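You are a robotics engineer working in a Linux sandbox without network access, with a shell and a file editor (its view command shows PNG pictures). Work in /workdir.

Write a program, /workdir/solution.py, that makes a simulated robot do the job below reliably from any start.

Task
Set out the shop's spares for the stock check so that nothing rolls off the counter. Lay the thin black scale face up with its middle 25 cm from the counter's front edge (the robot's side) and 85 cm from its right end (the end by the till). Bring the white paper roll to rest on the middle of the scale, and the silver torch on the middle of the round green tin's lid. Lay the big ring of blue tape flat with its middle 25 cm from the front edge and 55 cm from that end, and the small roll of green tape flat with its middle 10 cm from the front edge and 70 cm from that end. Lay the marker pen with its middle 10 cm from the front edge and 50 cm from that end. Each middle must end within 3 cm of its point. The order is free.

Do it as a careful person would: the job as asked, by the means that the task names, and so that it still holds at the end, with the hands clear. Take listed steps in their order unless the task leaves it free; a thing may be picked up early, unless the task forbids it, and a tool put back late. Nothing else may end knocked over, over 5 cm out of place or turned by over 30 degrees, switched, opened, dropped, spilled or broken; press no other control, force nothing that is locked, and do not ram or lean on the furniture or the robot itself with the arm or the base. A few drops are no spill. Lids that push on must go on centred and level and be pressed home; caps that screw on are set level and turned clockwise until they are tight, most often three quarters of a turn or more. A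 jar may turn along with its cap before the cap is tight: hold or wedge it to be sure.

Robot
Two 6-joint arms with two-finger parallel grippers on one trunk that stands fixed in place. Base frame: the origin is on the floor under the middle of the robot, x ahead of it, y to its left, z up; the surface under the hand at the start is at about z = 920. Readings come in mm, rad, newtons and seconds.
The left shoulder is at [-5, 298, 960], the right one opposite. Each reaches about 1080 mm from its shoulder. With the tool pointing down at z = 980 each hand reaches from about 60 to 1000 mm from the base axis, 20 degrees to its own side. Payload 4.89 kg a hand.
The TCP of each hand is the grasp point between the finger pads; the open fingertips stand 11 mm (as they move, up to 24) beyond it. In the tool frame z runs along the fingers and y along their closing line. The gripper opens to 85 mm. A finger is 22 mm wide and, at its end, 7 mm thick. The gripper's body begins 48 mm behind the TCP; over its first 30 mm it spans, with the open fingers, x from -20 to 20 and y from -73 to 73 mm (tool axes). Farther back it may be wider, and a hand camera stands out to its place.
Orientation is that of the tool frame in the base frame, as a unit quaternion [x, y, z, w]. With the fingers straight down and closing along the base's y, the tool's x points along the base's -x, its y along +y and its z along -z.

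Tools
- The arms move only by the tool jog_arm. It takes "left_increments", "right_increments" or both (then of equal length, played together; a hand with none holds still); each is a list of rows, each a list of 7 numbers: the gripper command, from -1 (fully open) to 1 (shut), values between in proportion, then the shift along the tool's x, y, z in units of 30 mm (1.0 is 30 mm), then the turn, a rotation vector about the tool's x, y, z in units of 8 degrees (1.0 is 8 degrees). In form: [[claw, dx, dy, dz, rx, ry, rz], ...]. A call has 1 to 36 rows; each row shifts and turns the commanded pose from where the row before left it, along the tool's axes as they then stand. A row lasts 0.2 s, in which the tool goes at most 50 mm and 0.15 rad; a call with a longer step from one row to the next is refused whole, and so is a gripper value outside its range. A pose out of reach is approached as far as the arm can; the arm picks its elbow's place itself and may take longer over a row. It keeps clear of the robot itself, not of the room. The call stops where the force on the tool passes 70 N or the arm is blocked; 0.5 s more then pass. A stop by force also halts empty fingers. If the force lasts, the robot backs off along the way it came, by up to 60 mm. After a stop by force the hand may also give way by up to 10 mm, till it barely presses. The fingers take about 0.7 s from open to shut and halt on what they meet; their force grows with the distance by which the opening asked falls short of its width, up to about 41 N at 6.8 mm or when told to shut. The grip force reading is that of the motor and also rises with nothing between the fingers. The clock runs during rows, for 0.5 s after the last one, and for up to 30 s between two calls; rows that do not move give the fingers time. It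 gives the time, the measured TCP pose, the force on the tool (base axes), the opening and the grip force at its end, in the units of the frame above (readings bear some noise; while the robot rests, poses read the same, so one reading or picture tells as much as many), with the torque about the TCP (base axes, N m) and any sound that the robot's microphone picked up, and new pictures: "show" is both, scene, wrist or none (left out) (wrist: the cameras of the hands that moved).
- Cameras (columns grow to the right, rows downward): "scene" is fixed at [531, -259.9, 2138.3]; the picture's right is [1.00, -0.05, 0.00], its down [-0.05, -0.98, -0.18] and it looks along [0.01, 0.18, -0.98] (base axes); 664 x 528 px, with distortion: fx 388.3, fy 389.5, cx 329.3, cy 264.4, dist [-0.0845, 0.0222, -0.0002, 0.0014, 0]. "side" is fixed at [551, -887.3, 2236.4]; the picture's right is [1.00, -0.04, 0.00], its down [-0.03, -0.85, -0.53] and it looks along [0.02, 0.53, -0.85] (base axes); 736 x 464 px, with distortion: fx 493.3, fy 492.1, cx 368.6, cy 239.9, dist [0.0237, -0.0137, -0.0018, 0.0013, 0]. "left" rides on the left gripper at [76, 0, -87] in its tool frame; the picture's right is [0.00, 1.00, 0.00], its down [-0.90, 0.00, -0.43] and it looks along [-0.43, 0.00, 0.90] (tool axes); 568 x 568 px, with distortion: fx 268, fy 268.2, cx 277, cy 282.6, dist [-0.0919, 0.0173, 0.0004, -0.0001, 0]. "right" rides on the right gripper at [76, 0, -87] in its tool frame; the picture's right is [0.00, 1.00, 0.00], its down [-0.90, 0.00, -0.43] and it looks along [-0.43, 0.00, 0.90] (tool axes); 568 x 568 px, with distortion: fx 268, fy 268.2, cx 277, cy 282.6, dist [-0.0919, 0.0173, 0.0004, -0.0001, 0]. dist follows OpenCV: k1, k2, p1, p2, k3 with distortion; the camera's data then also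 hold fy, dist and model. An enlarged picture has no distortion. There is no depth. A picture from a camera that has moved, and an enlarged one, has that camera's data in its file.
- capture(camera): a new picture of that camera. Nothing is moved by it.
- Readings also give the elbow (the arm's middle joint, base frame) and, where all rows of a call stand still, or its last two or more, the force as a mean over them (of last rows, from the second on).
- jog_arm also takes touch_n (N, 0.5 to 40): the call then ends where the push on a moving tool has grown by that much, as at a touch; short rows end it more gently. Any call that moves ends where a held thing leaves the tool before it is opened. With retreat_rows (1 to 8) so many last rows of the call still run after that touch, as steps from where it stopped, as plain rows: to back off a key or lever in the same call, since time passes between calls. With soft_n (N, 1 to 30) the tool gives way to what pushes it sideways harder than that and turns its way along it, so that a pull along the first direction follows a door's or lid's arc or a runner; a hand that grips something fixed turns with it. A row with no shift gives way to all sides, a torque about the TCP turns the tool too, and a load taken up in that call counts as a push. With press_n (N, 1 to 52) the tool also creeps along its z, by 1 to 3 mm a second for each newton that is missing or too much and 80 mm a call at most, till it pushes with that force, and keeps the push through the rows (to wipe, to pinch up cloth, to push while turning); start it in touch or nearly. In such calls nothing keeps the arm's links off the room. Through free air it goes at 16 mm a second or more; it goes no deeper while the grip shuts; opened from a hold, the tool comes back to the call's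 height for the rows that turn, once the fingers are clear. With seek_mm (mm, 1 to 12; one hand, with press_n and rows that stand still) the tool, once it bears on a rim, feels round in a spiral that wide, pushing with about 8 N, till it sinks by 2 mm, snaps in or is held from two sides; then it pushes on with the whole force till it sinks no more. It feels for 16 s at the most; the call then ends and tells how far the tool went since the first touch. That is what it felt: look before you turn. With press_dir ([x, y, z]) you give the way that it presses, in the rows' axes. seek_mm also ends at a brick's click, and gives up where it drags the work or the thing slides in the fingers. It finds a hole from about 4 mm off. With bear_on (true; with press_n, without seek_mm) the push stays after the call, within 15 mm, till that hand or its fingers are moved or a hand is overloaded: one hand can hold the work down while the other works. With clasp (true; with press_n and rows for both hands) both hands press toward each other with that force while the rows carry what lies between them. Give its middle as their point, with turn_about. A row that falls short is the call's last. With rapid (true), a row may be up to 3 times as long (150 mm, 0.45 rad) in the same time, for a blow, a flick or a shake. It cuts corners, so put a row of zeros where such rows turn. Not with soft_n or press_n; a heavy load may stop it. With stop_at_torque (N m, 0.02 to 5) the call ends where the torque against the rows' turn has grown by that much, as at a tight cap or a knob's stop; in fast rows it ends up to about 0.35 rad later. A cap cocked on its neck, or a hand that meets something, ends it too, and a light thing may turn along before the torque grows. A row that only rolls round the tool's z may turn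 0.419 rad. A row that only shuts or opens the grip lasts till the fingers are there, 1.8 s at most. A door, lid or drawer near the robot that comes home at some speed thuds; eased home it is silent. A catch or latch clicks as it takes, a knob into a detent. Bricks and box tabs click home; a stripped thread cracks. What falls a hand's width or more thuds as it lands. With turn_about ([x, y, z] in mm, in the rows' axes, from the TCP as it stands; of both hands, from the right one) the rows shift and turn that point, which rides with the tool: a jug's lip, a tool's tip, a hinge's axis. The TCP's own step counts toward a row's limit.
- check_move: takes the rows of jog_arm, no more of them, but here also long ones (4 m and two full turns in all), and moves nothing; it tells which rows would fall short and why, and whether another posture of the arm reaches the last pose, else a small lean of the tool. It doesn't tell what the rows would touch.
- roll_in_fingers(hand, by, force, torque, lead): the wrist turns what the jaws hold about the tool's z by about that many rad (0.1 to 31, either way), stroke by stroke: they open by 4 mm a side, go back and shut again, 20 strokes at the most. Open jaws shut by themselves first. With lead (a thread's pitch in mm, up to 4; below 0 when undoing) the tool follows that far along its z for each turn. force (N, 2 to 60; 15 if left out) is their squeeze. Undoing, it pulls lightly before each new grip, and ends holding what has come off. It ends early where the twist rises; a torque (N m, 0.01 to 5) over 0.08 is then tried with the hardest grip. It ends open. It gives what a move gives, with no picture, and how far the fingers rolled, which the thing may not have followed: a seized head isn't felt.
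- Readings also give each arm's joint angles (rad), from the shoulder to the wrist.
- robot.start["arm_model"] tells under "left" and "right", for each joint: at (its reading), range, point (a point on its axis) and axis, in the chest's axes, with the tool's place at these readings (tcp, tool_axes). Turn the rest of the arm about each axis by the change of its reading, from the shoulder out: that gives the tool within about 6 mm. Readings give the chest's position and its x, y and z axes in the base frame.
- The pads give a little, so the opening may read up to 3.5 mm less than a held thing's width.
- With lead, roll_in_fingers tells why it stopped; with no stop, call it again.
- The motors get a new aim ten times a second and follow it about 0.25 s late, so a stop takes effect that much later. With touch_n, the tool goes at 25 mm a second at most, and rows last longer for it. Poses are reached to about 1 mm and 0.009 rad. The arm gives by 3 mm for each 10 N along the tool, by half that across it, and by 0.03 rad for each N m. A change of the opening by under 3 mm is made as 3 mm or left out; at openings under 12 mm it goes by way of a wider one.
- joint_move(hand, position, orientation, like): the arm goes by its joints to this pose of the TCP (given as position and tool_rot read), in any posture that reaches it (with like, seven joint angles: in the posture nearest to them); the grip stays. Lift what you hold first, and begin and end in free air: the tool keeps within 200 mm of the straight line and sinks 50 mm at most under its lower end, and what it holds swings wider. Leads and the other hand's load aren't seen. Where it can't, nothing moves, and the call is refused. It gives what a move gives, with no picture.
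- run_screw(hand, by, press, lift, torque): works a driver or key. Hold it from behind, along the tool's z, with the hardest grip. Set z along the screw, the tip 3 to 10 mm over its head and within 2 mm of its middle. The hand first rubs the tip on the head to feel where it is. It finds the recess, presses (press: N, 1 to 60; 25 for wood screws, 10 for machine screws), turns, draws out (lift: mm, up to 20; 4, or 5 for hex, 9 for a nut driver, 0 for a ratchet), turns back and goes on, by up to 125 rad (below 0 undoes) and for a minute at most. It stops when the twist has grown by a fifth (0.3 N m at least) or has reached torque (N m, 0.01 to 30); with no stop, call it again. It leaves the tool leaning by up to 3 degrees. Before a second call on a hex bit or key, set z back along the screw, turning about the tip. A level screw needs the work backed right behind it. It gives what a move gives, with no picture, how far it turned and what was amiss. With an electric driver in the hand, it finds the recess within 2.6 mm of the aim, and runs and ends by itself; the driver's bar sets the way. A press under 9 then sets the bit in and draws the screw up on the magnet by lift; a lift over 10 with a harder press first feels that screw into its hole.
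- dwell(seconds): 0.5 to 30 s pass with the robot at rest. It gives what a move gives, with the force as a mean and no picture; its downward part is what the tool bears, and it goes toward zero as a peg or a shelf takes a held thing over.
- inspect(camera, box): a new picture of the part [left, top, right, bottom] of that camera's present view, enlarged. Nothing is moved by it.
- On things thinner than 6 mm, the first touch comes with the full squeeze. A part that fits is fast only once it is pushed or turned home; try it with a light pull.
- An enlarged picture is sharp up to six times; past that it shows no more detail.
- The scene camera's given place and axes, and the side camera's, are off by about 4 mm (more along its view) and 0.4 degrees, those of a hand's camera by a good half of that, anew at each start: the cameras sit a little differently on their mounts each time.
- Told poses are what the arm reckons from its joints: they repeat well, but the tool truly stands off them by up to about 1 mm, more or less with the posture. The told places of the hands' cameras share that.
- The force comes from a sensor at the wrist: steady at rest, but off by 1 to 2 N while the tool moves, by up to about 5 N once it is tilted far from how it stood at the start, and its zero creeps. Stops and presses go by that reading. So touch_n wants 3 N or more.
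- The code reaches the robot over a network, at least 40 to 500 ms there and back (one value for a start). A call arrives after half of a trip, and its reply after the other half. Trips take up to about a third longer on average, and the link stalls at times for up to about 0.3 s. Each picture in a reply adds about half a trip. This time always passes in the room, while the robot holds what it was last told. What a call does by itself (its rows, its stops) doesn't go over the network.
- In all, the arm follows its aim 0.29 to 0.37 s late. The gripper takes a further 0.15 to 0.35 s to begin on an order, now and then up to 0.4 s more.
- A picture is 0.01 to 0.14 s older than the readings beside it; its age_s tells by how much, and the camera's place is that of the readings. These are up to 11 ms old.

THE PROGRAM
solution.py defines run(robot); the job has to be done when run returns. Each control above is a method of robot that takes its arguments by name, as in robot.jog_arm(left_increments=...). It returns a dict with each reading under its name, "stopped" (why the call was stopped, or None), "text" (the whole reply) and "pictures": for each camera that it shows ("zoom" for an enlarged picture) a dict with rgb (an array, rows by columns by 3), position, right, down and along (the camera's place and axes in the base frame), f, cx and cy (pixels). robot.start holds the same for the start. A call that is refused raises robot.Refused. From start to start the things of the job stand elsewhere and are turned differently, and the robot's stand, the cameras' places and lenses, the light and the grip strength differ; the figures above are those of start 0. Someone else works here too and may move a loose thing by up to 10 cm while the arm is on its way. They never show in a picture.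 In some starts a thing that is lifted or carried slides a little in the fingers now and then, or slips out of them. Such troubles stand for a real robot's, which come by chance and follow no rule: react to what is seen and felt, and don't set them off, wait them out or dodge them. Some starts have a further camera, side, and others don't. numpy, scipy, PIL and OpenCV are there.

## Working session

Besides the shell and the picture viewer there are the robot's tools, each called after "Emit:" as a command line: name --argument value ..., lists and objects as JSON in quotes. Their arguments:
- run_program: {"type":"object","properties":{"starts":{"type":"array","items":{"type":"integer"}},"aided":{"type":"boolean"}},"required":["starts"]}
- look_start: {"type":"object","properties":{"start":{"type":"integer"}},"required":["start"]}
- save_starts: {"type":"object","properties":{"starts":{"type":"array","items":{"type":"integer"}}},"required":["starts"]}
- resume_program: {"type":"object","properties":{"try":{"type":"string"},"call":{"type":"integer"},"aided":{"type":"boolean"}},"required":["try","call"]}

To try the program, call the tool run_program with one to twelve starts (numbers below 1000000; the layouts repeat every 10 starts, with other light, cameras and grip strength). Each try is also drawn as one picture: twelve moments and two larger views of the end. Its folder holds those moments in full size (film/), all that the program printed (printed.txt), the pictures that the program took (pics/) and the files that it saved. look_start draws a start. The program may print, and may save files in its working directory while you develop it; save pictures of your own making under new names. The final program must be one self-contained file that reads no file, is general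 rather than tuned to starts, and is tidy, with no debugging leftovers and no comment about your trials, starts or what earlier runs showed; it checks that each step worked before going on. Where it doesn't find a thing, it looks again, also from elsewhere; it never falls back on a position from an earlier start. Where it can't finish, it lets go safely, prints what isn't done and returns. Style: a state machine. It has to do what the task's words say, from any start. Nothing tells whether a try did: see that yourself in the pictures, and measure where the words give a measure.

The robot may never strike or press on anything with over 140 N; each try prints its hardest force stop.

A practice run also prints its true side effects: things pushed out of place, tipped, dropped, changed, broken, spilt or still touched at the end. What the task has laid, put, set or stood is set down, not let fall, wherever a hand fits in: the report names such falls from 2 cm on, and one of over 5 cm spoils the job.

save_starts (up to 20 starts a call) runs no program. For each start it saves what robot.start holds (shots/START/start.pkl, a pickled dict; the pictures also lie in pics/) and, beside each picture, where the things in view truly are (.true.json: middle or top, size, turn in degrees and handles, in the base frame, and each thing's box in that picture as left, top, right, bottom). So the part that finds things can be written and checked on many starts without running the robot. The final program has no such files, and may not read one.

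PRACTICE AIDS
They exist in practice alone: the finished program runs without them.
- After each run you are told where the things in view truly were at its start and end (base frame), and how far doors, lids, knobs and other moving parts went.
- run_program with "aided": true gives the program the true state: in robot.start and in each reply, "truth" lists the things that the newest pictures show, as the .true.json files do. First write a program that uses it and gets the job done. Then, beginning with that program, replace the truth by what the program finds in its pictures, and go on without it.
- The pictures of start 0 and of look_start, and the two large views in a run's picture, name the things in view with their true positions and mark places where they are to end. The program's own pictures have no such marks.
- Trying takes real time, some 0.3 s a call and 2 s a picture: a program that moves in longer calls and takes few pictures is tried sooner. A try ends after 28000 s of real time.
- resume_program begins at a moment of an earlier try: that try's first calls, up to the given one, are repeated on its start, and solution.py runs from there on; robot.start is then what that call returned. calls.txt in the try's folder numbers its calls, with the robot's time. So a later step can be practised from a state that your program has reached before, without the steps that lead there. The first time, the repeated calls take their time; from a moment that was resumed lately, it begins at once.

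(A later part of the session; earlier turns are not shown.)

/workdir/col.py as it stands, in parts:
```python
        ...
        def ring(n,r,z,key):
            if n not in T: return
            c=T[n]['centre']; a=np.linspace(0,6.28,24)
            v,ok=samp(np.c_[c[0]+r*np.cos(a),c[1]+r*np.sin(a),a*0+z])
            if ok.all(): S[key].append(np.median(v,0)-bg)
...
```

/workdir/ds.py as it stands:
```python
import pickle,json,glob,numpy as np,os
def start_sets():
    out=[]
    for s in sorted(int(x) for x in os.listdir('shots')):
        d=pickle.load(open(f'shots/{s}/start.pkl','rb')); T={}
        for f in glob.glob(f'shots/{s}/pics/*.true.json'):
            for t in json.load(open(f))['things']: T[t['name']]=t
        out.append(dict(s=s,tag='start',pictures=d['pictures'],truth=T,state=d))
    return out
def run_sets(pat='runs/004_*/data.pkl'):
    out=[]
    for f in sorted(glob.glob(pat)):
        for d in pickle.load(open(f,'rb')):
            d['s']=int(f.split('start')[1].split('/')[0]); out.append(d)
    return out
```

View /workdir/my/a.png

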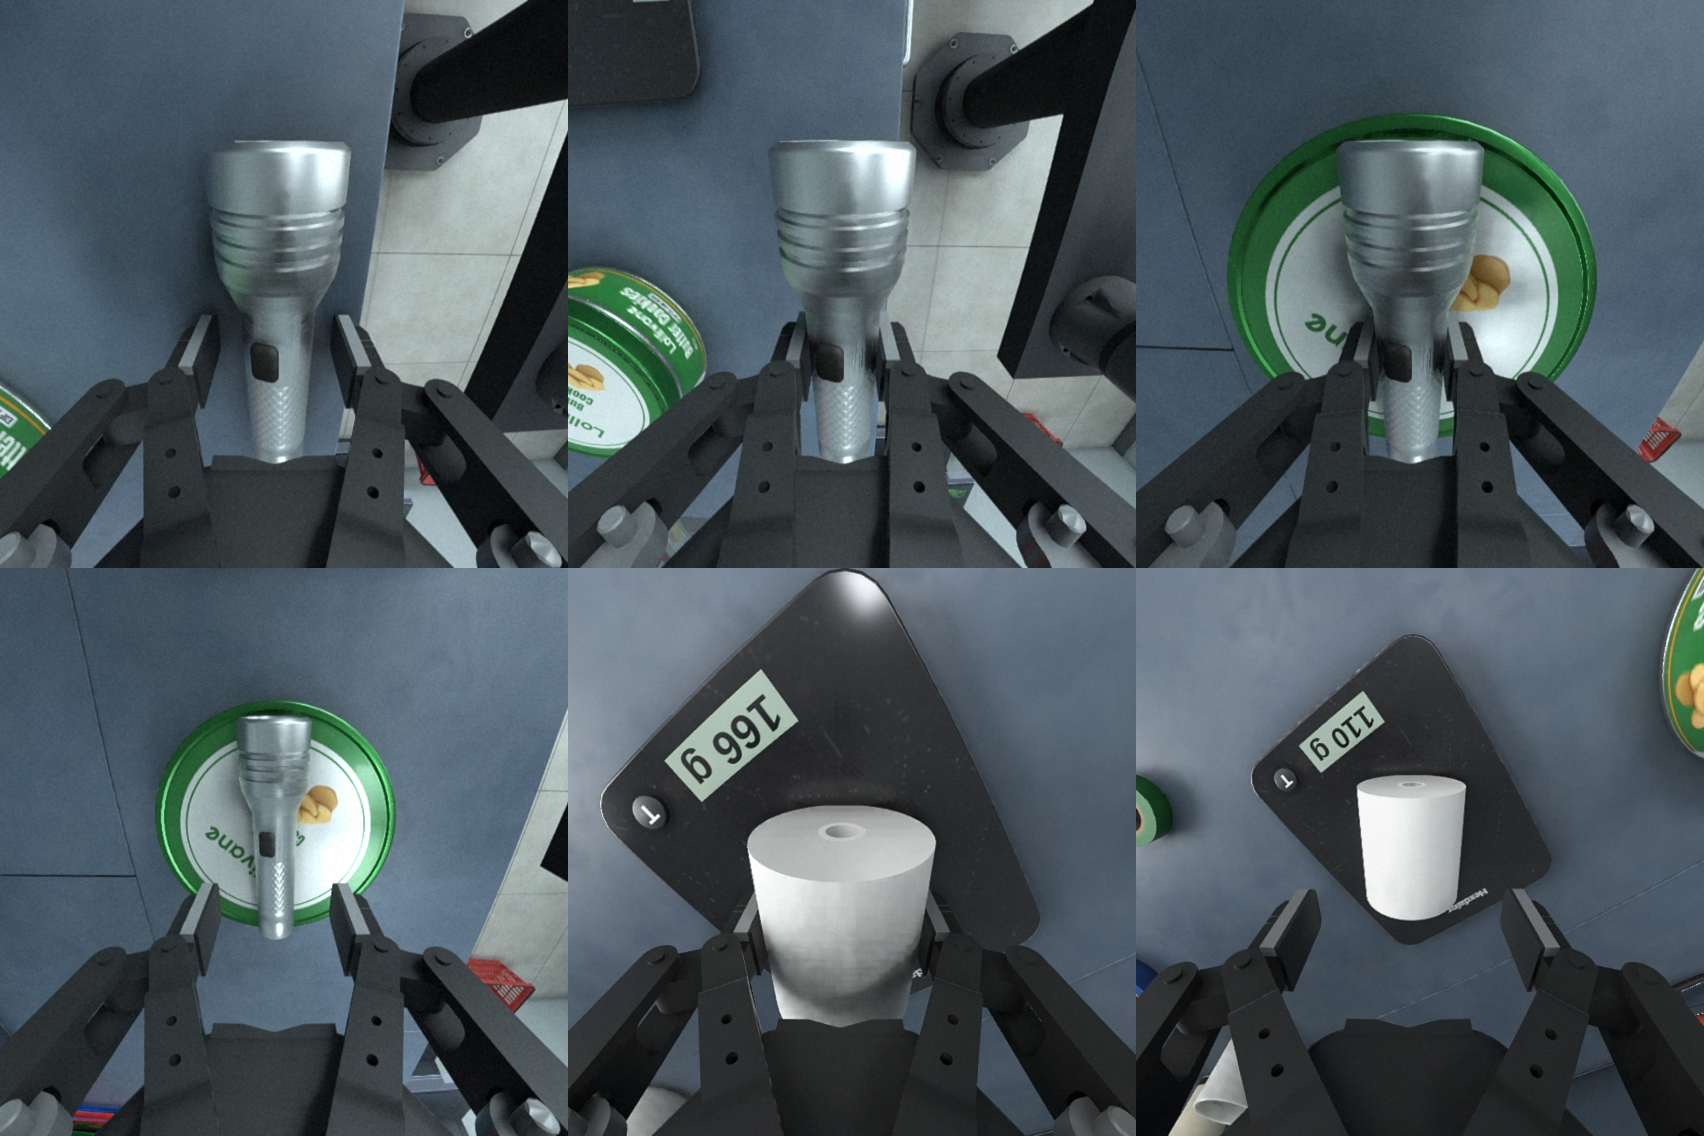

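```bash
mkdir -p /workdir/src; cd /workdir/src; cat > p1_geometry.py <<'E'
"""Set out the shop's spares on the counter for the stock check.

A state machine repeats one cycle until every thing lies on its point: survey the counter,
choose the next step, carry it out, survey again. The scale is too wide for the gripper, so it
is slid into place with two spread fingers; the other things are picked up and set down by touch.
Lengths are in mm and angles in rad, in the robot's base frame.
"""
import math
from collections import Counter as Tally
from enum import Enum, auto
from itertools import product
from typing import NamedTuple

import cv2
import numpy as np
from scipy import ndimage
from scipy.spatial.transform import Rotation

TOP = 920.0                     # height of the counter top
WORK_AREA = (600.0, 1520.0)     # the part of it that is searched: depth, and length from the right end
UP = np.array([0.0, 0.0, 1.0])


# ---------------------------------------------------------------- geometry

def wrap(angle):
    return (angle + math.pi) % (2 * math.pi) - math.pi


def heading(angle):
    """Level unit vectors for one angle or an array of them."""
    return np.stack([np.cos(angle), np.sin(angle), np.zeros_like(angle)], -1)


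def unit(vectors):
    return vectors / np.linalg.norm(vectors, axis=-1, keepdims=True)


def turn(rotation_vector):
    return Rotation.from_rotvec(rotation_vector).as_matrix()


def ramp(values, low, high):
    return np.clip((values - low) / (high - low), 0.0, 1.0)


def distance(a, b):
    """Distance as seen from above."""
    return math.hypot(a[0] - b[0], a[1] - b[1])


def grid(*axes):
    return np.stack(np.meshgrid(*axes, indexing="ij"), -1).reshape(-1, len(axes)).astype(float)


def into_frame(points, spot):
    """The x and y of points in the frame of a spot (x, y, yaw)."""
    c, s = math.cos(spot[2]), math.sin(spot[2])
    return (np.asarray(points)[..., :2] - spot[:2]) @ np.array([[c, -s], [s, c]])


def out_of_frame(points, spot):
    c, s = math.cos(spot[2]), math.sin(spot[2])
    return np.asarray(points) @ np.array([[c, s], [-s, c]]) + spot[:2]


def at_height(points, z):
    points = np.asarray(points, float)
    return np.concatenate([points[..., :2], np.broadcast_to(z, points.shape[:-1])[..., None]], -1)


class Pose(NamedTuple):
    """A place of the TCP and the tool's axes (columns)."""
    at: np.ndarray
    axes: np.ndarray

    def shifted(self, by):
        return Pose(self.at + by, self.axes)

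    def backed(self, by):
        return self.shifted(-by * self.axes[:, 2])


def tool_axes(yaw, pitch=0.0, roll=0.0):
    """Fingers down and closing across the heading yaw; pitch leans them toward that heading,
    roll leans them along their closing line."""
    return Rotation.from_euler("ZXY", [yaw, roll, -pitch]).as_matrix() * [-1.0, 1.0, -1.0]


class Boxes(NamedTuple):
    """Oriented boxes: middles (n, 3), axes (n, 3, 3) and half sizes (n, 3)."""
    middles: np.ndarray
    axes: np.ndarray
    halves: np.ndarray

    @staticmethod
    def join(*groups):
        return Boxes(*(np.concatenate(part) for part in zip(*groups)))

    @staticmethod
    def between(ends, radii):
        """One square beam for each pair of end points."""
        ends, radii = np.array(ends), np.array(radii, float)
        span = ends[:, 1] - ends[:, 0]
        along = unit(span)
        across = unit(np.cross(along, np.eye(3)[np.abs(along).argmin(1)]))
        halves = np.c_[np.linalg.norm(span, axis=1) / 2 + radii, radii, radii]
        return Boxes(ends.mean(1), np.stack([along, across, np.cross(along, across)], -1), halves)

    def pick(self, index):
        return Boxes(*(part[index] for part in self))

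    def carried(self, pose):
        """These boxes, given in the tool frame, in the base frame."""
        return Boxes(pose.at + self.middles @ pose.axes.T, pose.axes @ self.axes, self.halves)

    def bottoms(self):
        return self.middles[:, 2] - (np.abs(self.axes[:, 2]) * self.halves).sum(1)

    def corners(self):
        signs = grid([-1, 1], [-1, 1], [-1, 1])
        return self.middles[:, None] + (signs * self.halves[:, None]) @ self.axes.transpose(0, 2, 1)

    def gap(self, points, most=80.0):
        """The distance to the nearest of the points, up to most."""
        corners = self.corners()
        for middle, axes, half, low, high in zip(*self, corners.min(1), corners.max(1)):
            near = points[((points > low - most) & (points < high + most)).all(1)]
            if len(near):
                outside = np.maximum(np.abs((near - middle) @ axes) - half, 0.0)
                most = min(most, math.sqrt((outside ** 2).sum(1).min()))
        return most

    def hide(self, eye, rays):
        """Which of the rays from the eye meet a box."""
        hidden = np.zeros(len(rays), bool)
        for middle, axes, half in zip(*self):
            start, inverse = (eye - middle) @ axes, 1.0 / (rays @ axes + 1e-9)
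            a, b = (-half - start) * inverse, (half - start) * inverse
            enter, leave = np.minimum(a, b).max(1), np.maximum(a, b).min(1)
            hidden |= (enter < leave) & (enter > 0)
        return hidden


E
cat > p2_arm.py <<'E'
# ---------------------------------------------------------------- the arms

OPEN = 85.0
FINGER_HALF_WIDTH = 11.0
FINGERS = slice(0, 2)           # the fingers' boxes among those of hand_boxes


def fingertip(opening):
    """How far the fingertips stand beyond the TCP: they swing on links of 57 mm."""
    return math.sqrt(57.0 ** 2 - max(opening / 2 - 6.0, 0.0) ** 2) - 33.0


def hand_boxes(opening):
    """The hand in the tool frame: fingers, finger links, palm, body and camera."""
    tip, half = fingertip(opening), opening / 2
    bounds = [[(-11, side * half, tip - 38), (11, side * (half + 8), tip)] for side in (-1, 1)]
    bounds += [[(-14, side * (half - 2), -48), (14, side * (half + 27), tip - 38)] for side in (-1, 1)]
    bounds += [[(-20, -73, -78), (20, 73, -48)],
               [(-42, -60, -150), (42, 60, -78)],
               [(42, -25, -135), (100, 25, -72)]]
    a, b = np.array(bounds, float).transpose(1, 0, 2)
    return Boxes((a + b) / 2, np.tile(np.eye(3), (len(a), 1, 1)), np.abs(b - a) / 2)


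class Arm:
    """The geometry of one arm, and the pose and opening that it was last told."""
    MOST_STRETCH = 0.978        # of the straightened arm's length
    MOST_TWIST = 2.85           # of the last joint

    def __init__(self, name, start):
        model, self.name = start["arm_model"][name], name
        points, axes = np.array(model["point"]), np.array(model["axis"])
        hinge = axes[1]
        self.base = points[0] + start["chest position"]
        self.upper = np.linalg.norm(np.cross(points[3] - points[1], hinge))
        self.fore = np.linalg.norm(np.cross(points[4] - points[3], hinge))
        self.wrist = abs((points[6] - points[4]) @ axes[5])
        self.offset = (points[6] - points[0]) @ hinge
        self.hand = (np.array(model["tcp"]) - points[5]) @ np.array(model["tool_axes"])[:, 2]
        self.aim = self.measured(start)
        self.opening = OPEN

    def measured(self, reply):
        return Pose(np.array(reply[self.name + "_position"], float),
                    Rotation.from_quat(reply[self.name + "_tool_rot"]).as_matrix())

    def bearing(self, pose):
        """The heading of the plane in which the arm bends."""
        x, y, _ = pose.backed(self.hand).at - self.base
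        return math.atan2(y, x) - math.asin(np.clip(self.offset / math.hypot(x, y), -1, 1))

    def _wrist(self, pose):
        """The direction of the arm's hinges and the place of its first wrist joint."""
        hinge = heading(self.bearing(pose) + math.pi / 2)
        link = unit(np.cross(pose.axes[:, 2], hinge))
        return hinge, pose.backed(self.hand).at - self.wrist * link - self.offset * hinge

    def stretch(self, pose):
        return np.linalg.norm(self._wrist(pose)[1] - self.base) / (self.upper + self.fore)

    def reaches(self, pose):
        hinge, wrist = self._wrist(pose)
        twist = math.atan2(hinge @ pose.axes[:, 0], hinge @ pose.axes[:, 1])
        stretch = np.linalg.norm(wrist - self.base) / (self.upper + self.fore)
        return 0.35 < stretch < self.MOST_STRETCH and abs(twist) < self.MOST_TWIST

    def within_reach(self, pose):
        """The pose, with the fingers leaned outward as far as it takes to reach it."""
        hinge = np.cross(unit(at_height(pose.at - self.base, 0.0)), UP)
        for lean in np.arange(0.0, 0.8, 0.04):
            leaned = Pose(pose.at, turn(lean * hinge) @ pose.axes)
            if self.stretch(leaned) < self.MOST_STRETCH - 0.008:
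                return leaned
        return pose

    def boxes(self, pose, opening):
        """The hand, the wrist, the forearm and the upper arm."""
        hinge, wrist = self._wrist(pose)
        reach = min(np.linalg.norm(wrist - self.base), self.upper + self.fore)
        toward = unit(wrist - self.base)
        run = (self.upper ** 2 - self.fore ** 2 + reach ** 2) / (2 * reach)
        rise = math.sqrt(max(self.upper ** 2 - run ** 2, 0.0))
        elbow = self.base + run * toward + rise * np.cross(toward, hinge)
        centre, aside = pose.backed(self.hand).at, self.offset * hinge
        links = [(pose.backed(150).at, pose.backed(self.hand + 15).at), (centre, wrist + aside),
                 (wrist + aside, wrist), (wrist, elbow), (elbow + aside, self.base + aside)]
        return Boxes.join(hand_boxes(opening).carried(pose), Boxes.between(links, [45, 45, 48, 52, 65]))

    def between(self, start, end, shares):
        """Poses on the straight way; the hand turns the way that its last joint allows."""
        ends = []
        for pose in (start, end):
            lean = np.cross(-UP, pose.axes[:, 2])
            lean *= math.acos(np.clip(-pose.axes[2, 2], -1, 1)) / max(np.linalg.norm(lean), 1e-9)
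            closing, bearing = turn(-lean) @ pose.axes[:, 1], self.bearing(pose)
            ends.append(np.r_[pose.at, lean, bearing + wrap(math.atan2(-closing[0], closing[1]) - bearing)])
        mixes = [ends[0] + share * (ends[1] - ends[0]) for share in shares]
        return [Pose(mix[:3], turn(mix[3:6]) @ tool_axes(mix[6])) for mix in mixes]

    def steps(self, start, end, shift, swing):
        """Poses from start (left out) to end, at most that shift and that swing apart."""
        coarse = self.between(start, end, np.linspace(0, 1, 5))
        angle = sum(Rotation.from_matrix(a.axes.T @ b.axes).magnitude() for a, b in zip(coarse, coarse[1:]))
        count = max(1, math.ceil(max(np.linalg.norm(end.at - start.at) / shift, angle / swing)))
        return self.between(start, end, np.arange(1, count + 1) / count)


E
cat > p3_things.py <<'E'
# ---------------------------------------------------------------- the things
# A thing lies at a spot (x, y, yaw). Its model tells where its outline falls in a picture, which
# colour sets that outline off, and which colours lie on marks inside it.

class Slab:
    """An upright thing whose plan is a rectangle with round corners: also a disc or a ring."""

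    def __init__(self, name, size, corner, colour, marks, hole=0.0):
        self.name, self.size, self.corner, self.hole = name, np.array(size, float), corner, hole
        self.colour, self.marks = colour, marks
        self.height = self.mark_height = size[2]
        self.straight = self.size[:2] / 2 - corner
        self.radius = np.linalg.norm(self.straight) + corner
        self.yaws = np.arange(0, math.pi, math.pi / 24) if self.straight.any() else np.zeros(1)
        angles = np.arange(0.5, 32) * math.pi / 16
        if self.straight.any():
            along = np.linspace(-1, 1, 9)
            sides = [np.c_[along, np.full(9, side)] for side in (-1, 1)]
            points = np.concatenate(sides + [side[:, ::-1] for side in sides]) * self.straight
            angles = np.repeat([-math.pi / 2, math.pi / 2, math.pi, 0.0], 9)
        else:
            points = np.zeros((len(angles), 2))
        self.rim, self.rim_angles = points + corner * heading(angles)[:, :2], angles

    def outline(self, spots, base, eye, gap):
        """Points that a camera at eye sees gap outside the outline, for each spot."""
        normals = heading(spots[:, 2:] + self.rim_angles)
        points = lay_out(self.rim, spots, base) + gap * normals
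        points[..., 2] += np.where(((eye - points) * normals).sum(-1) > 0, 2.0, self.height)
        return points

    def mark_points(self, marks, spots, base, eye):
        return lay_out(marks, spots, base + self.height)

    def margin(self, points, spot):
        """How far points lie outside its plan (below zero: inside)."""
        beyond = np.abs(into_frame(points, spot)) - self.straight
        return np.linalg.norm(np.maximum(beyond, 0), axis=-1) + np.minimum(beyond.max(-1), 0) - self.corner


class Bar:
    """A round thing that lies on its side; profile lists (place along its axis, radius)."""

    def __init__(self, name, profile, axis_height, colour, marks, two_ended=False):
        self.name, self.axis_height, self.colour, self.marks = name, axis_height, colour, marks
        self.places, self.radii = np.array(profile, float).T
        self.height = axis_height + self.radii.max()
        self.size = np.array([np.ptp(self.places), 2 * self.radii.max(), self.height])
        self.radius = np.linalg.norm(self.size[:2]) / 2
        self.yaws = np.arange(0, math.pi * (1 if two_ended else 2), math.pi / 18)

    def _facing(self, along, across, spots, base, eye):
        """Points in the plane through its axis that faces the eye."""
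        axis = heading(spots[:, 2:])
        middles = at_height(spots, base + self.axis_height)[:, None]
        return middles + along[..., None] * axis + across[..., None] * unit(np.cross(middles - eye, axis))

    def outline(self, spots, base, eye, gap):
        """Points that a camera at eye sees gap outside the outline, for each spot."""
        along = np.linspace(self.places[0] + 6, self.places[-1] - 6, 9)
        across = np.interp(along, self.places, self.radii) + gap
        parts = [self._facing(along, side * across, spots, base, eye) for side in (-1, 1)]
        share = np.linspace(-0.6, 0.6, 5)
        for place, radius in ((self.places[0], self.radii[0]), (self.places[-1], self.radii[-1])):
            sight = unit(self._facing(np.array([place]), np.zeros(1), spots, base, eye) - eye)
            cosine = np.abs((sight * heading(spots[:, 2:])).sum(-1))
            bulge = (radius * np.sqrt(1 - share ** 2) * cosine + gap) / np.sqrt(1 - cosine ** 2)
            parts.append(self._facing(place + np.sign(place) * bulge, share * radius, spots, base, eye))
        return np.concatenate(parts, 1)

    def mark_points(self, marks, spots, base, eye):
        return self._facing(marks[:, 0], marks[:, 1], spots, base, eye)

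    def margin(self, points, spot):
        """How far points lie outside its plan (below zero: inside)."""
        along, across = np.moveaxis(into_frame(points, spot), -1, 0)
        beyond = np.stack([np.abs(along) - self.size[0] / 2,
                           np.abs(across) - np.interp(along, self.places, self.radii)], -1)
        return np.linalg.norm(np.maximum(beyond, 0), axis=-1) + np.minimum(beyond.max(-1), 0)


def lay_out(points, spots, z):
    """Points of a thing's plan in the base frame, for each of its spots, at its height z."""
    yaw = spots[:, 2:]
    return (at_height(spots, z)[:, None] + points[:, :1] * heading(yaw)
            + points[:, 1:] * heading(yaw + math.pi / 2))


def circle(radius, count=16):
    return radius * heading(np.arange(count) * 2 * math.pi / count)[:, :2]


SCALE = Slab("scale", (220, 170, 18), 20, "plain", [("plain", grid(range(-90, 91, 45), range(-60, 61, 40)))])
TIN = Slab("tin", (190, 190, 78), 95, "other", [("green", circle(85)), ("plain", circle(55))])
BLUE_TAPE = Slab("blue tape", (112, 112, 25), 56, "blue",
                 [("blue", circle(47)), ("not blue", circle(22, 8))], hole=36)
GREEN_TAPE = Slab("green tape", (62, 62, 19), 31, "green",
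                  [("green", circle(25)), ("not green", circle(8, 8))], hole=16)
ROLL = Bar("paper roll", [(-40, 33), (40, 33)], 33, "white",
           [("white", grid([-26, 0, 26], [-18, 0, 18]))], two_ended=True)
TORCH = Bar("torch", [(-83.5, 15.5), (25, 15.5), (45, 21), (83.5, 22)], 20, "plain",
            [("plain", grid(range(-70, 71, 20), [-7, 7]))])
MARKER = Bar("marker pen", [(-67.5, 8.5), (67.5, 9)], 9, "plain",
             [("white", grid(range(-48, 13, 12), [0])), ("not white", grid(range(32, 57, 8), [0]))])
THINGS = (TIN, SCALE, BLUE_TAPE, GREEN_TAPE, ROLL, TORCH, MARKER)
STANDS = (TIN, SCALE)           # what other things can lie on

# Goals on the counter: distance from its front edge and from its right end.
POINTS = {SCALE: (250, 850), BLUE_TAPE: (250, 550), GREEN_TAPE: (100, 700), MARKER: (100, 500)}
# Goals on the middle of another thing.
STAND_OF = {ROLL: SCALE, TORCH: TIN}


E
cat > p4_view.py <<'E'
# ---------------------------------------------------------------- seeing

class View:
    """One picture, turned into maps of how much each pixel differs from the counter's colour."""
    COARSE = 4                  # pixels to a cell of the masks and of the counter's colour

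    def __init__(self, picture, robot_boxes, on_hand, corner):
        self.eye = np.array(picture["position"], float)
        self.axes = np.array([picture["right"], picture["down"], picture["along"]], float).T
        self.focal = np.array([picture["f"], picture.get("fy", picture["f"])])
        self.centre = np.array([picture["cx"], picture["cy"]])
        self.dist = np.array(picture.get("dist", np.zeros(5)), float)
        self.on_hand = on_hand
        self.size = picture["rgb"].shape[1::-1]
        self.cells = (self.size[0] // self.COARSE, self.size[1] // self.COARSE)
        rays = self._rays()
        hidden = robot_boxes.hide(self.eye, rays).reshape(self.cells[::-1])
        free = ~ndimage.binary_dilation(hidden, iterations=2)
        self.maps = self._colours(picture["rgb"], free & self._on_counter(rays, corner))
        self.seen = cv2.resize(free.astype(np.float32), self.size)

    def _rays(self):
        rows, columns = (grid(range(self.cells[1]), range(self.cells[0])).T + 0.5) * self.COARSE - 0.5
        pixels = (np.c_[columns, rows] - self.centre) / self.focal
        ideal = cv2.undistortPoints(pixels[:, None], np.eye(3), self.dist)[:, 0]
        return np.c_[ideal, np.ones(len(ideal))] @ self.axes.T

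    def _on_counter(self, rays, corner):
        landing = self.eye + rays * (TOP - self.eye[2]) / np.minimum(rays[:, 2:], -1e-3)
        local = into_frame(landing, corner)
        return ((local > 0) & (local < WORK_AREA)).all(1).reshape(self.cells[::-1])

    def _colours(self, rgb, region):
        """The counter is bluish; white, grey and black are all warmer, and shadows are not."""
        red, green, blue = cv2.split(np.log(cv2.GaussianBlur(rgb.astype(np.float32), (0, 0), 0.7) + 4))
        tones = cv2.merge([red - blue, green - (red + blue) / 2, (red + green + blue) / 3])
        cells = cv2.resize(tones, self.cells, interpolation=cv2.INTER_AREA)
        sample = cells[region] if region.any() else cells.reshape(-1, 3)
        cool = np.abs(sample[:, 0] - np.percentile(sample[:, 0], 20, method="lower")) < 0.04
        usual = ground = np.median(sample[cool], 0)
        for _ in range(3):
            weight = (region & (np.abs(cells - ground)[..., :2] < 0.055).all(-1)).astype(np.float32)
            ground = ((cv2.GaussianBlur(cells * weight[..., None], (0, 0), 10) + 0.01 * usual)
                      / (cv2.GaussianBlur(weight, (0, 0), 10)[..., None] + 0.01))
        warmth, greenness, self.light = cv2.split(tones - cv2.resize(ground, self.size))
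        maps = {"green": ramp(greenness, 0.12, 0.32), "blue": ramp(-warmth, 0.12, 0.35)}
        maps["plain"] = ramp(warmth, 0.04, 0.13) * (1 - maps["green"])
        maps["white"] = maps["plain"] * ramp(self.light, -0.05, 0.35)
        maps["other"] = np.minimum(maps["plain"] + maps["green"] + maps["blue"], 1)
        maps.update({"not " + name: 1 - values for name, values in maps.items()})
        return maps

    def pixels(self, points):
        local = (points - self.eye) @ self.axes
        depth = np.maximum(local[..., 2], 1e-3)
        x, y = np.clip(local[..., 0] / depth, -1.5, 1.5), np.clip(local[..., 1] / depth, -1.5, 1.5)
        k1, k2, p1, p2, k3 = self.dist
        r2 = x * x + y * y
        gain = 1 + r2 * (k1 + r2 * (k2 + r2 * k3))
        bent = np.stack([x * gain + 2 * p1 * x * y + p2 * (r2 + 2 * x * x),
                         y * gain + 2 * p2 * x * y + p1 * (r2 + 2 * y * y)], -1)
        return (bent * self.focal + self.centre).astype(np.float32)

    def read(self, colour, points):
        """How much of that colour shows at rows of points, and whether they are in sight."""
        pixels = self.pixels(points)
        return [cv2.remap(image, pixels, None, cv2.INTER_LINEAR) for image in (self.maps[colour], self.seen)]

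    def grain(self, spot):
        """The size of a pixel at that spot."""
        return np.linalg.norm(at_height(spot, TOP) - self.eye) / self.focal[0]

    def match(self, thing, spots, base, gap):
        """For each spot: how well the thing's outline and its marks fit, and the share in sight."""
        inside, inside_seen = self.read(thing.colour, thing.outline(spots, base, self.eye, -gap))
        outside, outside_seen = self.read(thing.colour, thing.outline(spots, base, self.eye, gap))
        seen = inside_seen * outside_seen
        edge = ((inside - outside) * seen).sum(1) / (seen.sum(1) + 1)
        marks = np.ones(len(spots))
        for colour, points in thing.marks:
            shown, mark_seen = self.read(colour, thing.mark_points(points, spots, base, self.eye))
            marks = np.minimum(marks, ((shown * mark_seen).sum(1) + 0.25) / (mark_seen.sum(1) + 0.5))
        return edge, marks, seen.mean(1)

    def fit(self, thing, spot, base):
        """The spot near by at which the thing fits best, its score, and the share in sight."""
        grain, turns = self.grain(spot), [0] if len(thing.yaws) == 1 else range(-2, 3)
        for step in (5.0, 2.5, 1.2, 0.6):
            spots = spot + grid(range(-2, 3), range(-2, 3), turns) * [step, step, step / thing.radius]
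            edge, marks, _ = self.match(thing, spots, base, max(step, grain))
            spot = spots[np.argmax(edge + 0.3 * marks)]
        edge, marks, seen = self.match(thing, spot[None], base, max(3.0, 1.8 * grain))
        return spot, float(max(edge[0], 0) * marks[0]), float(seen[0])

    def guesses(self, thing, places, base):
        """The few spots, out of these places at any yaw, at which the thing may lie."""
        colour, points = thing.marks[0]
        if len(thing.yaws) == 1:
            points = thing.mark_points(points[::2], at_height(places, 0.0), base, self.eye)
        else:
            points = at_height(places, base + thing.height / 2)[:, None]
        shown, seen = self.read(colour, points)
        spots = at_height(places, 0.0)[(shown * seen).mean(1) > 0.5]
        if not len(spots):
            return []
        tries = [spots + [0, 0, yaw] for yaw in thing.yaws]
        scores = [np.prod(self.match(thing, turned, base, 6.0), 0) for turned in tries]
        spots, scores, found = np.concatenate(tries), np.concatenate(scores), []
        while len(found) < 3 and scores.max() > 0.2:
            found.append(spots[scores.argmax()])
            scores[np.linalg.norm(spots[:, :2] - found[-1][:2], axis=1) < 35] = 0
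        return found


class Sighting(NamedTuple):
    spot: np.ndarray
    base: float                 # height of what it lies on
    score: float = 1.0
    exact: bool = True          # seen by a hand's camera, which is truer than a fixed one


def confirm(thing, views, spot, base):
    """Fit the thing in every view that shows that spot, and pool what they say."""
    shares = [view.match(thing, spot[None], base, 3.0)[2][0] for view in views]
    fits = [(view, *view.fit(thing, spot, base)) for view, share in zip(views, shares) if share > 0.5]
    if not fits:
        return Sighting(spot, base, 0.0, False)
    score = np.average([fit[2] for fit in fits], weights=[seen ** 2 / view.grain(spot) for view, _, _, seen in fits])
    exact = [fit for fit in fits if fit[0].on_hand and fit[2] > 0.6 * score]
    weights = [(quality * seen ** 2 / view.grain(spot)) ** 2 + 1e-9 for view, _, quality, seen in exact or fits]
    return Sighting(np.average([fit[1] for fit in exact or fits], 0, weights), base, score, bool(exact))


def find_corner(views):
    """The counter's front right corner as a spot whose x axis points away from the robot, or None."""
    def contrast(corners, line, across, gap):
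        total, count = np.zeros(len(corners)), np.full(len(corners), 10.0)
        for view in views:
            outer, outer_seen = view.read("other", lay_out(line - gap * across, corners, TOP))
            inner, inner_seen = view.read("other", lay_out(line + gap * across, corners, TOP))
            total += ((outer - inner) * outer_seen * inner_seen).sum(1)
            count += (outer_seen * inner_seen).sum(1)
        return total / count

    def best(corners, edges, gap):
        scores = np.array([contrast(corners, *edge, gap) for edge in edges])
        index = scores.sum(0).argmax()
        return corners[index], scores[:, index].min()

    front = grid([0], range(20, 1300, 10)), np.array([1, 0])
    end = grid(range(20, 450, 5), [0]), np.array([0, 1])
    corner, _ = best(grid(range(200, 800, 6), [-700], np.arange(-0.2, 0.21, 0.01)), [front], 8.0)
    corner, _ = best(corner + heading(corner[2] + math.pi / 2) * np.arange(-400, 400, 4)[:, None], [end], 8.0)
    for step in (3.0, 1.0):
        around = grid(*[range(-4, 5)] * 3) * [step, step, step / 1000]
        corner, _ = best(corner + around, [front, end], step + 1.5)
    return corner if best(corner[None], [front, end], 8.0)[1] > 0.5 else None


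E
cd /workdir; cat src/p1*.py src/p2*.py src/p3*.py src/p4*.py > main.py; cat > t1.py <<'E'
from ds import *; import main as M, time, math, cv2
from PIL import Image
NAMES={M.TIN:'tin of butter cookies',M.SCALE:'kitchen scale',M.BLUE_TAPE:'masking tape',M.GREEN_TAPE:'insulating tape',M.ROLL:'till roll',M.TORCH:'torch',M.MARKER:'marker pen'}
st=pickle.load(open('shots/0/start.pkl','rb'))
arms=[M.Arm(n,st) for n in('left','right')]
def mkviews(d,corner):
    bx={a.name:a.boxes(a.measured(d['state']),d['state'][a.name+'_width']) for a in arms}
    out={}
    for cn,p in d['pictures'].items():
        b=M.Boxes.join(*[x.pick(np.arange(12)!=6) if n==cn else x for n,x in bx.items()])
        out[cn]=M.View(p,b,cn in bx,corner)
    return out
def truecorner(d):
    c=d['truth']['packing counter']['top']; return np.array([c[0]-410,c[1]-765,0.])
if __name__=='__main__':
    print([(a.base,a.upper,a.fore,a.wrist,a.offset,a.hand) for a in arms])
    sets=run_sets(); ims=[]
    for d in sets:
        if d['tag']!='over': continue
        t=time.time(); V=mkviews(d,np.array([550,-700,0.])); t1=time.time()
        c=M.find_corner([V['left'],V['right']]); cs=M.find_corner([V['scene']])
        print(d['s'],truecorner(d),np.round(c-truecorner(d),3),cs is not None and np.round(cs-truecorner(d),3),round(t1-t,2),round(time.time()-t1,2))
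        if d['s'] in(24,29):
            for cn,v in V.items():
                im=d['pictures'][cn]['rgb'].astype(float); im[...,0]+=(1-v.seen)*80; im[...,1]+=v.maps['other']*60
                ims.append(np.pad(np.clip(im,0,255).astype(np.uint8),((0,568-im.shape[0]),(0,0),(0,0))))
    Image.fromarray(np.vstack([np.hstack(ims[:3]),np.hstack(ims[3:])])).save('my/a.png')
E
python3 t1.py
```

```text
[(array([ 60. , 420.1, 959.9]), np.float64(425.016082777942), np.float64(392.012888020813), np.float64(99.95794000000004), np.float64(-134.01862000000003), np.float64(242.14056000000002)), (array([  60. , -419.9,  959.9]), np.float64(425.02844699681845), np.float64(392.027072491805), np.float64(99.95217999999997), np.float64(134.00513999999998), np.float64(241.97000000000006))]
20 [ 430. -740.    0.] [-2.     4.    -0.004] False 0.32 0.77
21 [ 430. -790.    0.] [ 1.e+00  9.e+00 -2.e-03] [ 1.688e+01 -9.960e-01  9.000e-03] 0.26 0.5
22 [ 480. -790.    0.] [4.880e+00 3.004e+00 4.000e-03] [ 4.e+00  8.e+00 -1.e-03] 0.19 0.51
23 [ 480. -790.    0.] [ 3.e+00 -6.e+00  1.e-03] [ 1.e+00  8.e+00 -2.e-03] 0.2 0.51
24 [ 480. -840.    0.] [-3.0e+00  1.3e+01 -4.0e-03] [ 3.    -3.     0.004] 0.25 0.59
25 [ 480. -740.    0.] [-2.     2.    -0.004] [4. 7. 0.] 0.2 0.53
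26 [ 480. -840.    0.] [5.4   2.007 0.008] [ 1.     1.    -0.005] 0.21 0.51
27 [ 480. -790.    0.] [-1.  4.  0.] False 0.19 0.5
28 [ 430. -790.    0.] [-1.     1.    -0.004] [-5.88e+00  4.00e-03  0.00e+00] 0.19 0.49
29 [ 530. -790.    0.] [-6.e+00 -4.e+00 -2.e-03] [ 4.0e+00 -1.5e+01  2.0e-03] 0.19 0.52
```

View /workdir/my/a.png

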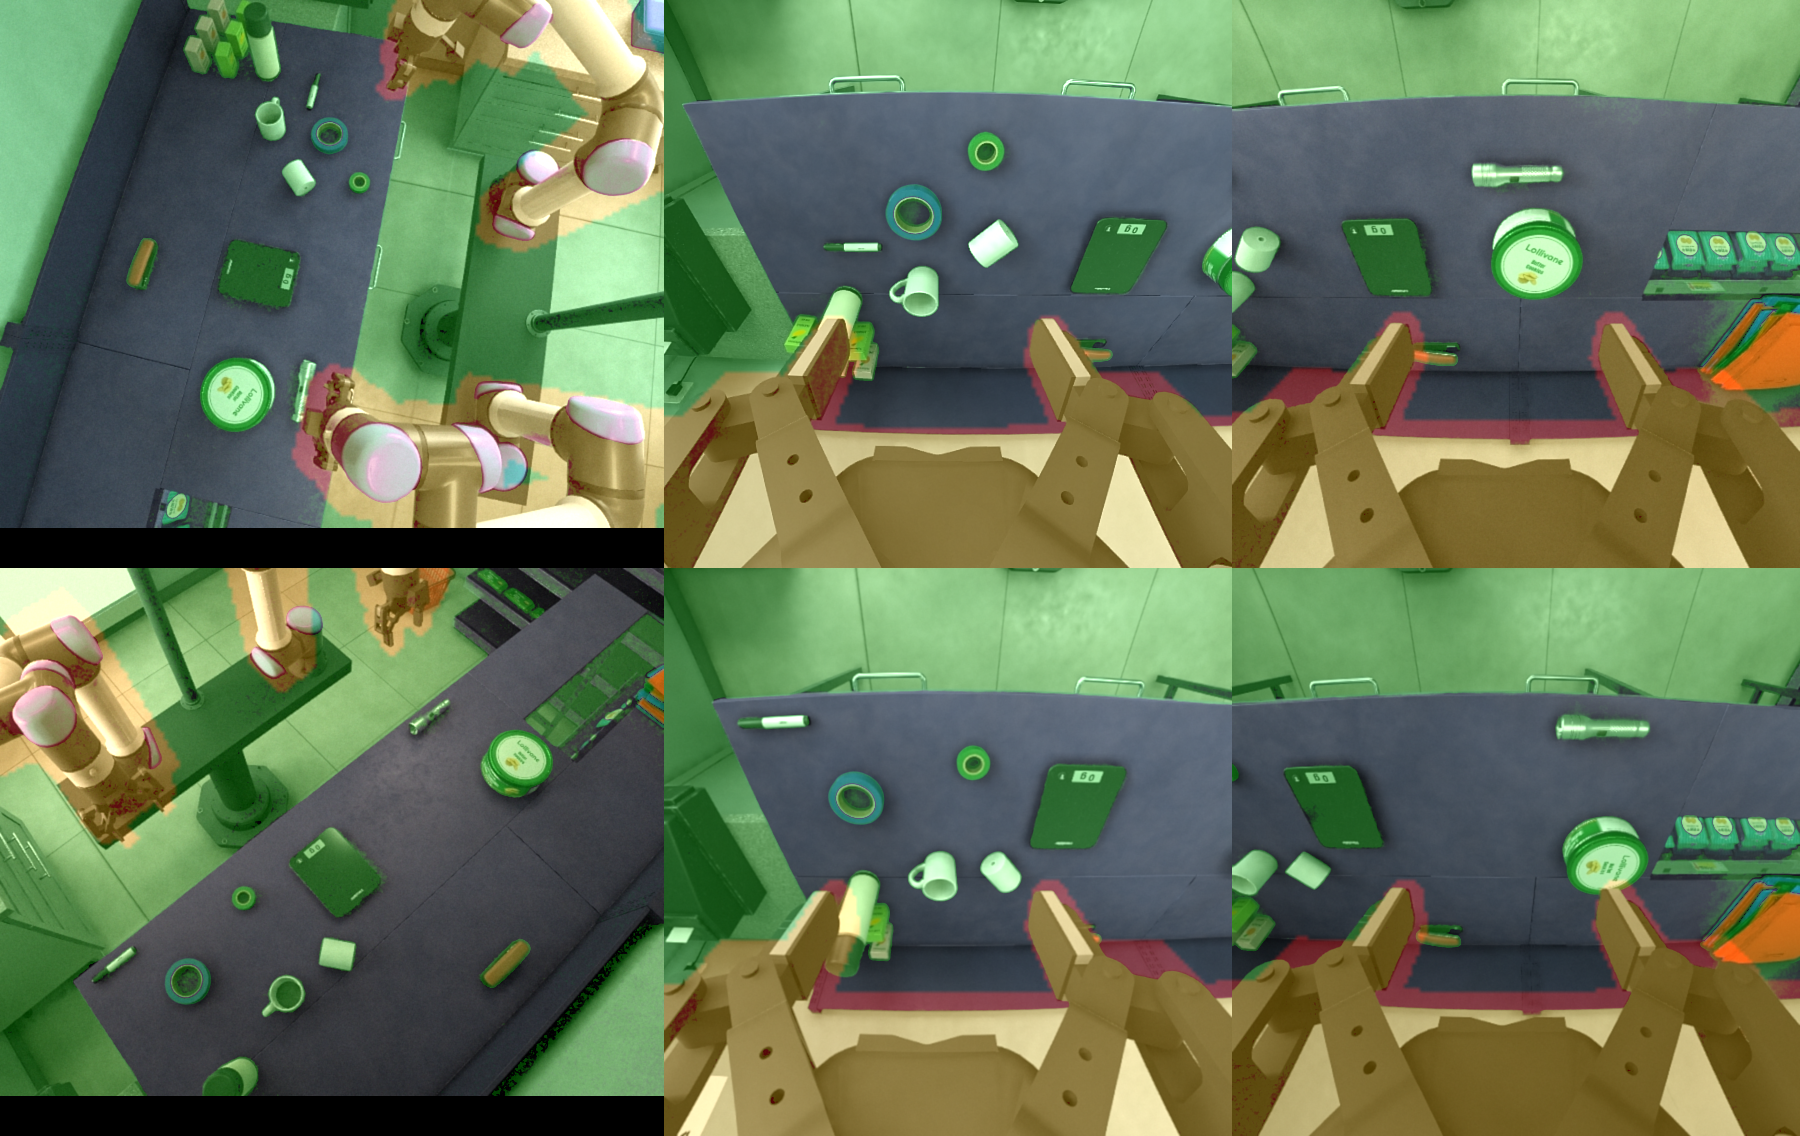

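```bash
cd /workdir; cat > t2.py <<'E'
from t1 import *
import collections,sys
np.set_printoptions(precision=2,suppress=True,linewidth=200)
E=collections.defaultdict(list); tt=0
sets=run_sets()
if len(sys.argv)>1: sets=start_sets()
for d in sets:
    if d['tag'] not in('over','start'): 
        n=[k for k,v in NAMES.items() if v==d['tag']]
        if not n: continue
        th=n[0]; V=list(mkviews(d,truecorner(d)).values()); tr=d['truth'][d['tag']]
        t0=np.array([*tr['centre'][:2],math.radians(tr['yaw']+(90 if th is M.SCALE else 0))])
        s=M.confirm(th,V,t0+[3,-3,0.03],M.TOP); E['close '+th.name].append([s.score,*(s.spot-t0)[:2],math.degrees(s.spot[2]-t0[2]) if len(th.yaws)>1 else 0,0]); continue
    c=truecorner(d); V=list(mkviews(d,c).values())
    places=M.out_of_frame(M.grid(range(0,600,8),range(0,1520,8)),c)
    for th,n in NAMES.items():
        if n not in d['truth']: continue
        t=time.time()
        G=[]
        for v in V:
            for g in v.guesses(th,places,M.TOP):
                if all(M.distance(g,h)>15 or abs(M.wrap(g[2]-h[2]))>0.3 for h in G): G.append(g)
        S=sorted([M.confirm(th,V,g,M.TOP) for g in G],key=lambda s:-s.score); tt+=time.time()-t
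        tr=d['truth'][n]; t0=np.array([*tr['centre'][:2],math.radians(tr['yaw']+(90 if th is M.SCALE else 0))])
        if not S: print('none',d['s'],n); continue
        s=S[0]; sec=max([x.score for x in S if M.distance(x.spot,t0)>30]+[0])
        ya=M.wrap(2*(s.spot[2]-t0[2]))/2 if th in(M.SCALE,M.ROLL) else M.wrap(s.spot[2]-t0[2]) if len(th.yaws)>1 else 0
        E[th.name].append([s.score,*(s.spot-t0)[:2],math.degrees(ya),sec])
        if M.distance(s.spot,t0)>15 or s.score<0.45 or sec>0.4: print(d['s'],n,s,t0,sec)
for k,v in E.items():
    v=np.array(v); print(f'{k:18s} score',np.percentile(v[:,0],[0,50,100]),'err mean',v[:,1:4].mean(0),'max',abs(v[:,1:4]).max(0),'second',v[:,4].max().round(2))
print(tt)
E
python3 t2.py
```

```text
20 till roll Sighting(spot=array([783.97, -76.51,   2.57]), base=920.0, score=np.float64(0.866775037498462), exact=True) [781.   -73.     2.53] 0.46196205592050976
20 torch Sighting(spot=array([473.6 , 268.4 ,   4.71]), base=920.0, score=np.float64(0.8677976508235564), exact=True) [473.   270.    -1.57] 0.4610194944973356
21 till roll Sighting(spot=array([ 658.47, -235.91,    1.82]), base=920.0, score=np.float64(0.7974480679283211), exact=True) [ 664.   -234.      1.85] 0.5139164821064679
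21 torch Sighting(spot=array([483.5 , 164.4 ,   4.71]), base=920.0, score=np.float64(0.6895440831588182), exact=True) [484.   173.    -1.57] 0.4239147577880844
22 till roll Sighting(spot=array([ 711.34, -155.07,    1.55]), base=920.0, score=np.float64(0.8302599454305812), exact=True) [ 712.   -154.     -1.59] 0.4600031233816483
22 torch Sighting(spot=array([528.  , 493.  ,   4.71]), base=920.0, score=np.float64(0.6975895780096941), exact=True) [528.   493.    -1.57] 0.4396503062591907
22 marker pen Sighting(spot=array([ 718.3 , -659.5 ,    4.69]), base=920.0, score=np.float64(0.7547027971903625), exact=True) [ 715.   -662.     -1.57] 0.45503027569843024
23 till roll Sighting(spot=array([ 840.64, -179.52,    1.8 ]), base=920.0, score=np.float64(0.8375513880313264), exact=True) [ 838.   -181.      1.88] 0.5316256323227696
23 torch Sighting(spot=array([542.9 , 168.1 ,   4.73]), base=920.0, score=np.float64(0.7283431255200001), exact=True) [543.   171.    -1.57] 0.4273223612594044
24 till roll Sighting(spot=array([ 756.52, -264.79,    2.36]), base=920.0, score=np.float64(0.920186209045748), exact=True) [ 756.   -261.      2.34] 0.45980649324466594
24 torch Sighting(spot=array([608.8 , 344.  ,   4.73]), base=920.0, score=np.float64(0.8159162845527095), exact=True) [606.   345.    -1.57] 0.42671726254192943
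24 marker pen Sighting(spot=array([ 777.1 , -577.7 ,    4.69]), base=920.0, score=np.float64(0.7298099620366701), exact=True) [ 781.   -579.     -1.57] 0.43846028510415463
25 till roll Sighting(spot=array([ 830.81, -116.02,    1.53]), base=920.0, score=np.float64(0.8554310999807876), exact=True) [ 833.   -115.     -1.61] 0.4943141926417671
25 torch Sighting(spot=array([672.6 , 413.9 ,   4.73]), base=920.0, score=np.float64(0.6289234655439315), exact=True) [670.   416.    -1.57] 0.405131426914782
26 till roll Sighting(spot=array([ 831.61, -242.52,    3.  ]), base=920.0, score=np.float64(0.801871946655933), exact=True) [ 830.   -241.     -0.14] 0.4961312256048991
26 torch Sighting(spot=array([542.6 , 248.6 ,   4.72]), base=920.0, score=np.float64(0.812287079517111), exact=True) [548.   249.    -1.57] 0.4187863049729384
27 till roll Sighting(spot=array([ 879.12, -149.56,    2.85]), base=920.0, score=np.float64(0.8540793877309082), exact=True) [ 877.   -144.     -0.31] 0.4698387208136165
27 torch Sighting(spot=array([647.  , 355.9 ,   4.73]), base=920.0, score=np.float64(0.7068337305065169), exact=True) [647.   361.    -1.57] 0.4033837507874917
28 till roll Sighting(spot=array([ 749.84, -205.03,    1.6 ]), base=920.0, score=np.float64(0.7340471312796607), exact=True) [ 750.   -203.      1.62] 0.46522556990581715
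28 torch Sighting(spot=array([560.  , 305.4 ,   4.71]), base=920.0, score=np.float64(0.6346595100646599), exact=True) [559.   307.    -1.57] 0.4188542702364785
29 torch Sighting(spot=array([578.6 , 498.  ,   4.71]), base=920.0, score=np.float64(0.6392698214664732), exact=True) [580.   504.    -1.57] 0.4258540464807135
tin                score [0.77 0.93 0.94] err mean [-1.53 -2.68  0.  ] max [6.2 6.7 0. ] second 0.0
scale              score [0.6  0.64 0.76] err mean [ 1.75  1.35 -0.12] max [6.87 8.36 0.36] second 0.36
blue tape          score [0.74 0.85 0.92] err mean [-0.39 -0.97  0.  ] max [4.4 6.9 0. ] second 0.0
green tape         score [0.91 0.94 0.94] err mean [-0.02 -0.98  0.  ] max [3.  5.1 0. ] second 0.0
paper roll         score [0.72 0.83 0.92] err mean [ 0.08 -2.58 -0.72] max [5.53 6.85 4.97] second 0.53
torch              score [0.63 0.7  0.87] err mean [-0.04 -2.93  0.37] max [5.4  8.6  1.26] second 0.46
marker pen         score [0.66 0.76 0.81] err mean [-0.78 -0.25 -0.21] max [4.2  8.6  1.09] second 0.46
close torch        score [0.42 0.64 0.87] err mean [-0.59 -2.47 -0.3 ] max [2.7  5.4  0.86] second 0.0
close tin          score [0.4  0.74 0.93] err mean [-0.03 -1.97  0.  ] max [5.8 4.8 0. ] second 0.0
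close scale        score [0.46 0.69 0.93] err mean [-0.41 -1.13 -0.06] max [4.5  4.8  0.47] second 0.0
close paper roll   score [0.47 0.49 0.88] err mean [ 1.39 -0.98  0.05] max [7.4  5.5  0.39] second 0.0
close green tape   score [0.81 0.94 0.94] err mean [-0.93 -1.    0.  ] max [3.3 5.5 0. ] second 0.0
close blue tape    score [0.57 0.89 0.94] err mean [-0.86 -0.72  0.  ] max [3.8 4.8 0. ] second 0.0
close marker pen   score [0.79 0.87 0.91] err mean [ 0.25  1.26 -0.49] max [4.2  4.2  0.89] second 0.0
55.74040722846985
```

```bash
cd /workdir; cat > t3.py <<'E'
from t1 import *
import sys
sets=run_sets(); rows=[]
for th,n in NAMES.items():
    R=[]
    for d in sets:
        if d['tag']!=n: continue
        V=mkviews(d,truecorner(d)); cn,v=list(V.items())[0]; tr=d['truth'][n]
        t0=np.array([*tr['centre'][:2],math.radians(tr['yaw']+(90 if th is M.SCALE else 0))])
        sp,sc,se=v.fit(th,t0,M.TOP)
        im=d['pictures'][cn]['rgb'].copy(); m=np.dstack([v.maps[th.colour]*255]*3).astype(np.uint8)
        uv=v.pixels(th.outline(sp[None],M.TOP,v.eye,0))[0]; c=uv.mean(0); h=np.abs(uv-c).max()+12
        A=np.array([[120/h,0,120-c[0]*120/h],[0,120/h,120-c[1]*120/h]])
        o=[cv2.warpAffine(x,A,(240,240)) for x in(im,m)]
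        for x in o:
            for p in uv: cv2.circle(x,tuple(int(round(k)) for k in A@np.r_[p,1]),1,(255,0,0),-1)
        cv2.putText(o[0],f'{d["s"]} {sc:.2f} {se:.2f}',(3,14),0,0.5,(255,255,0))
        R.append((sc,np.hstack(o)))
    R.sort(key=lambda r:r[0]); rows.append(np.hstack([R[0][1],R[1][1],R[5][1]]))
Image.fromarray(np.vstack(rows)).save('my/a.png')
E
python3 t3.py
```

```text
(no output)
```

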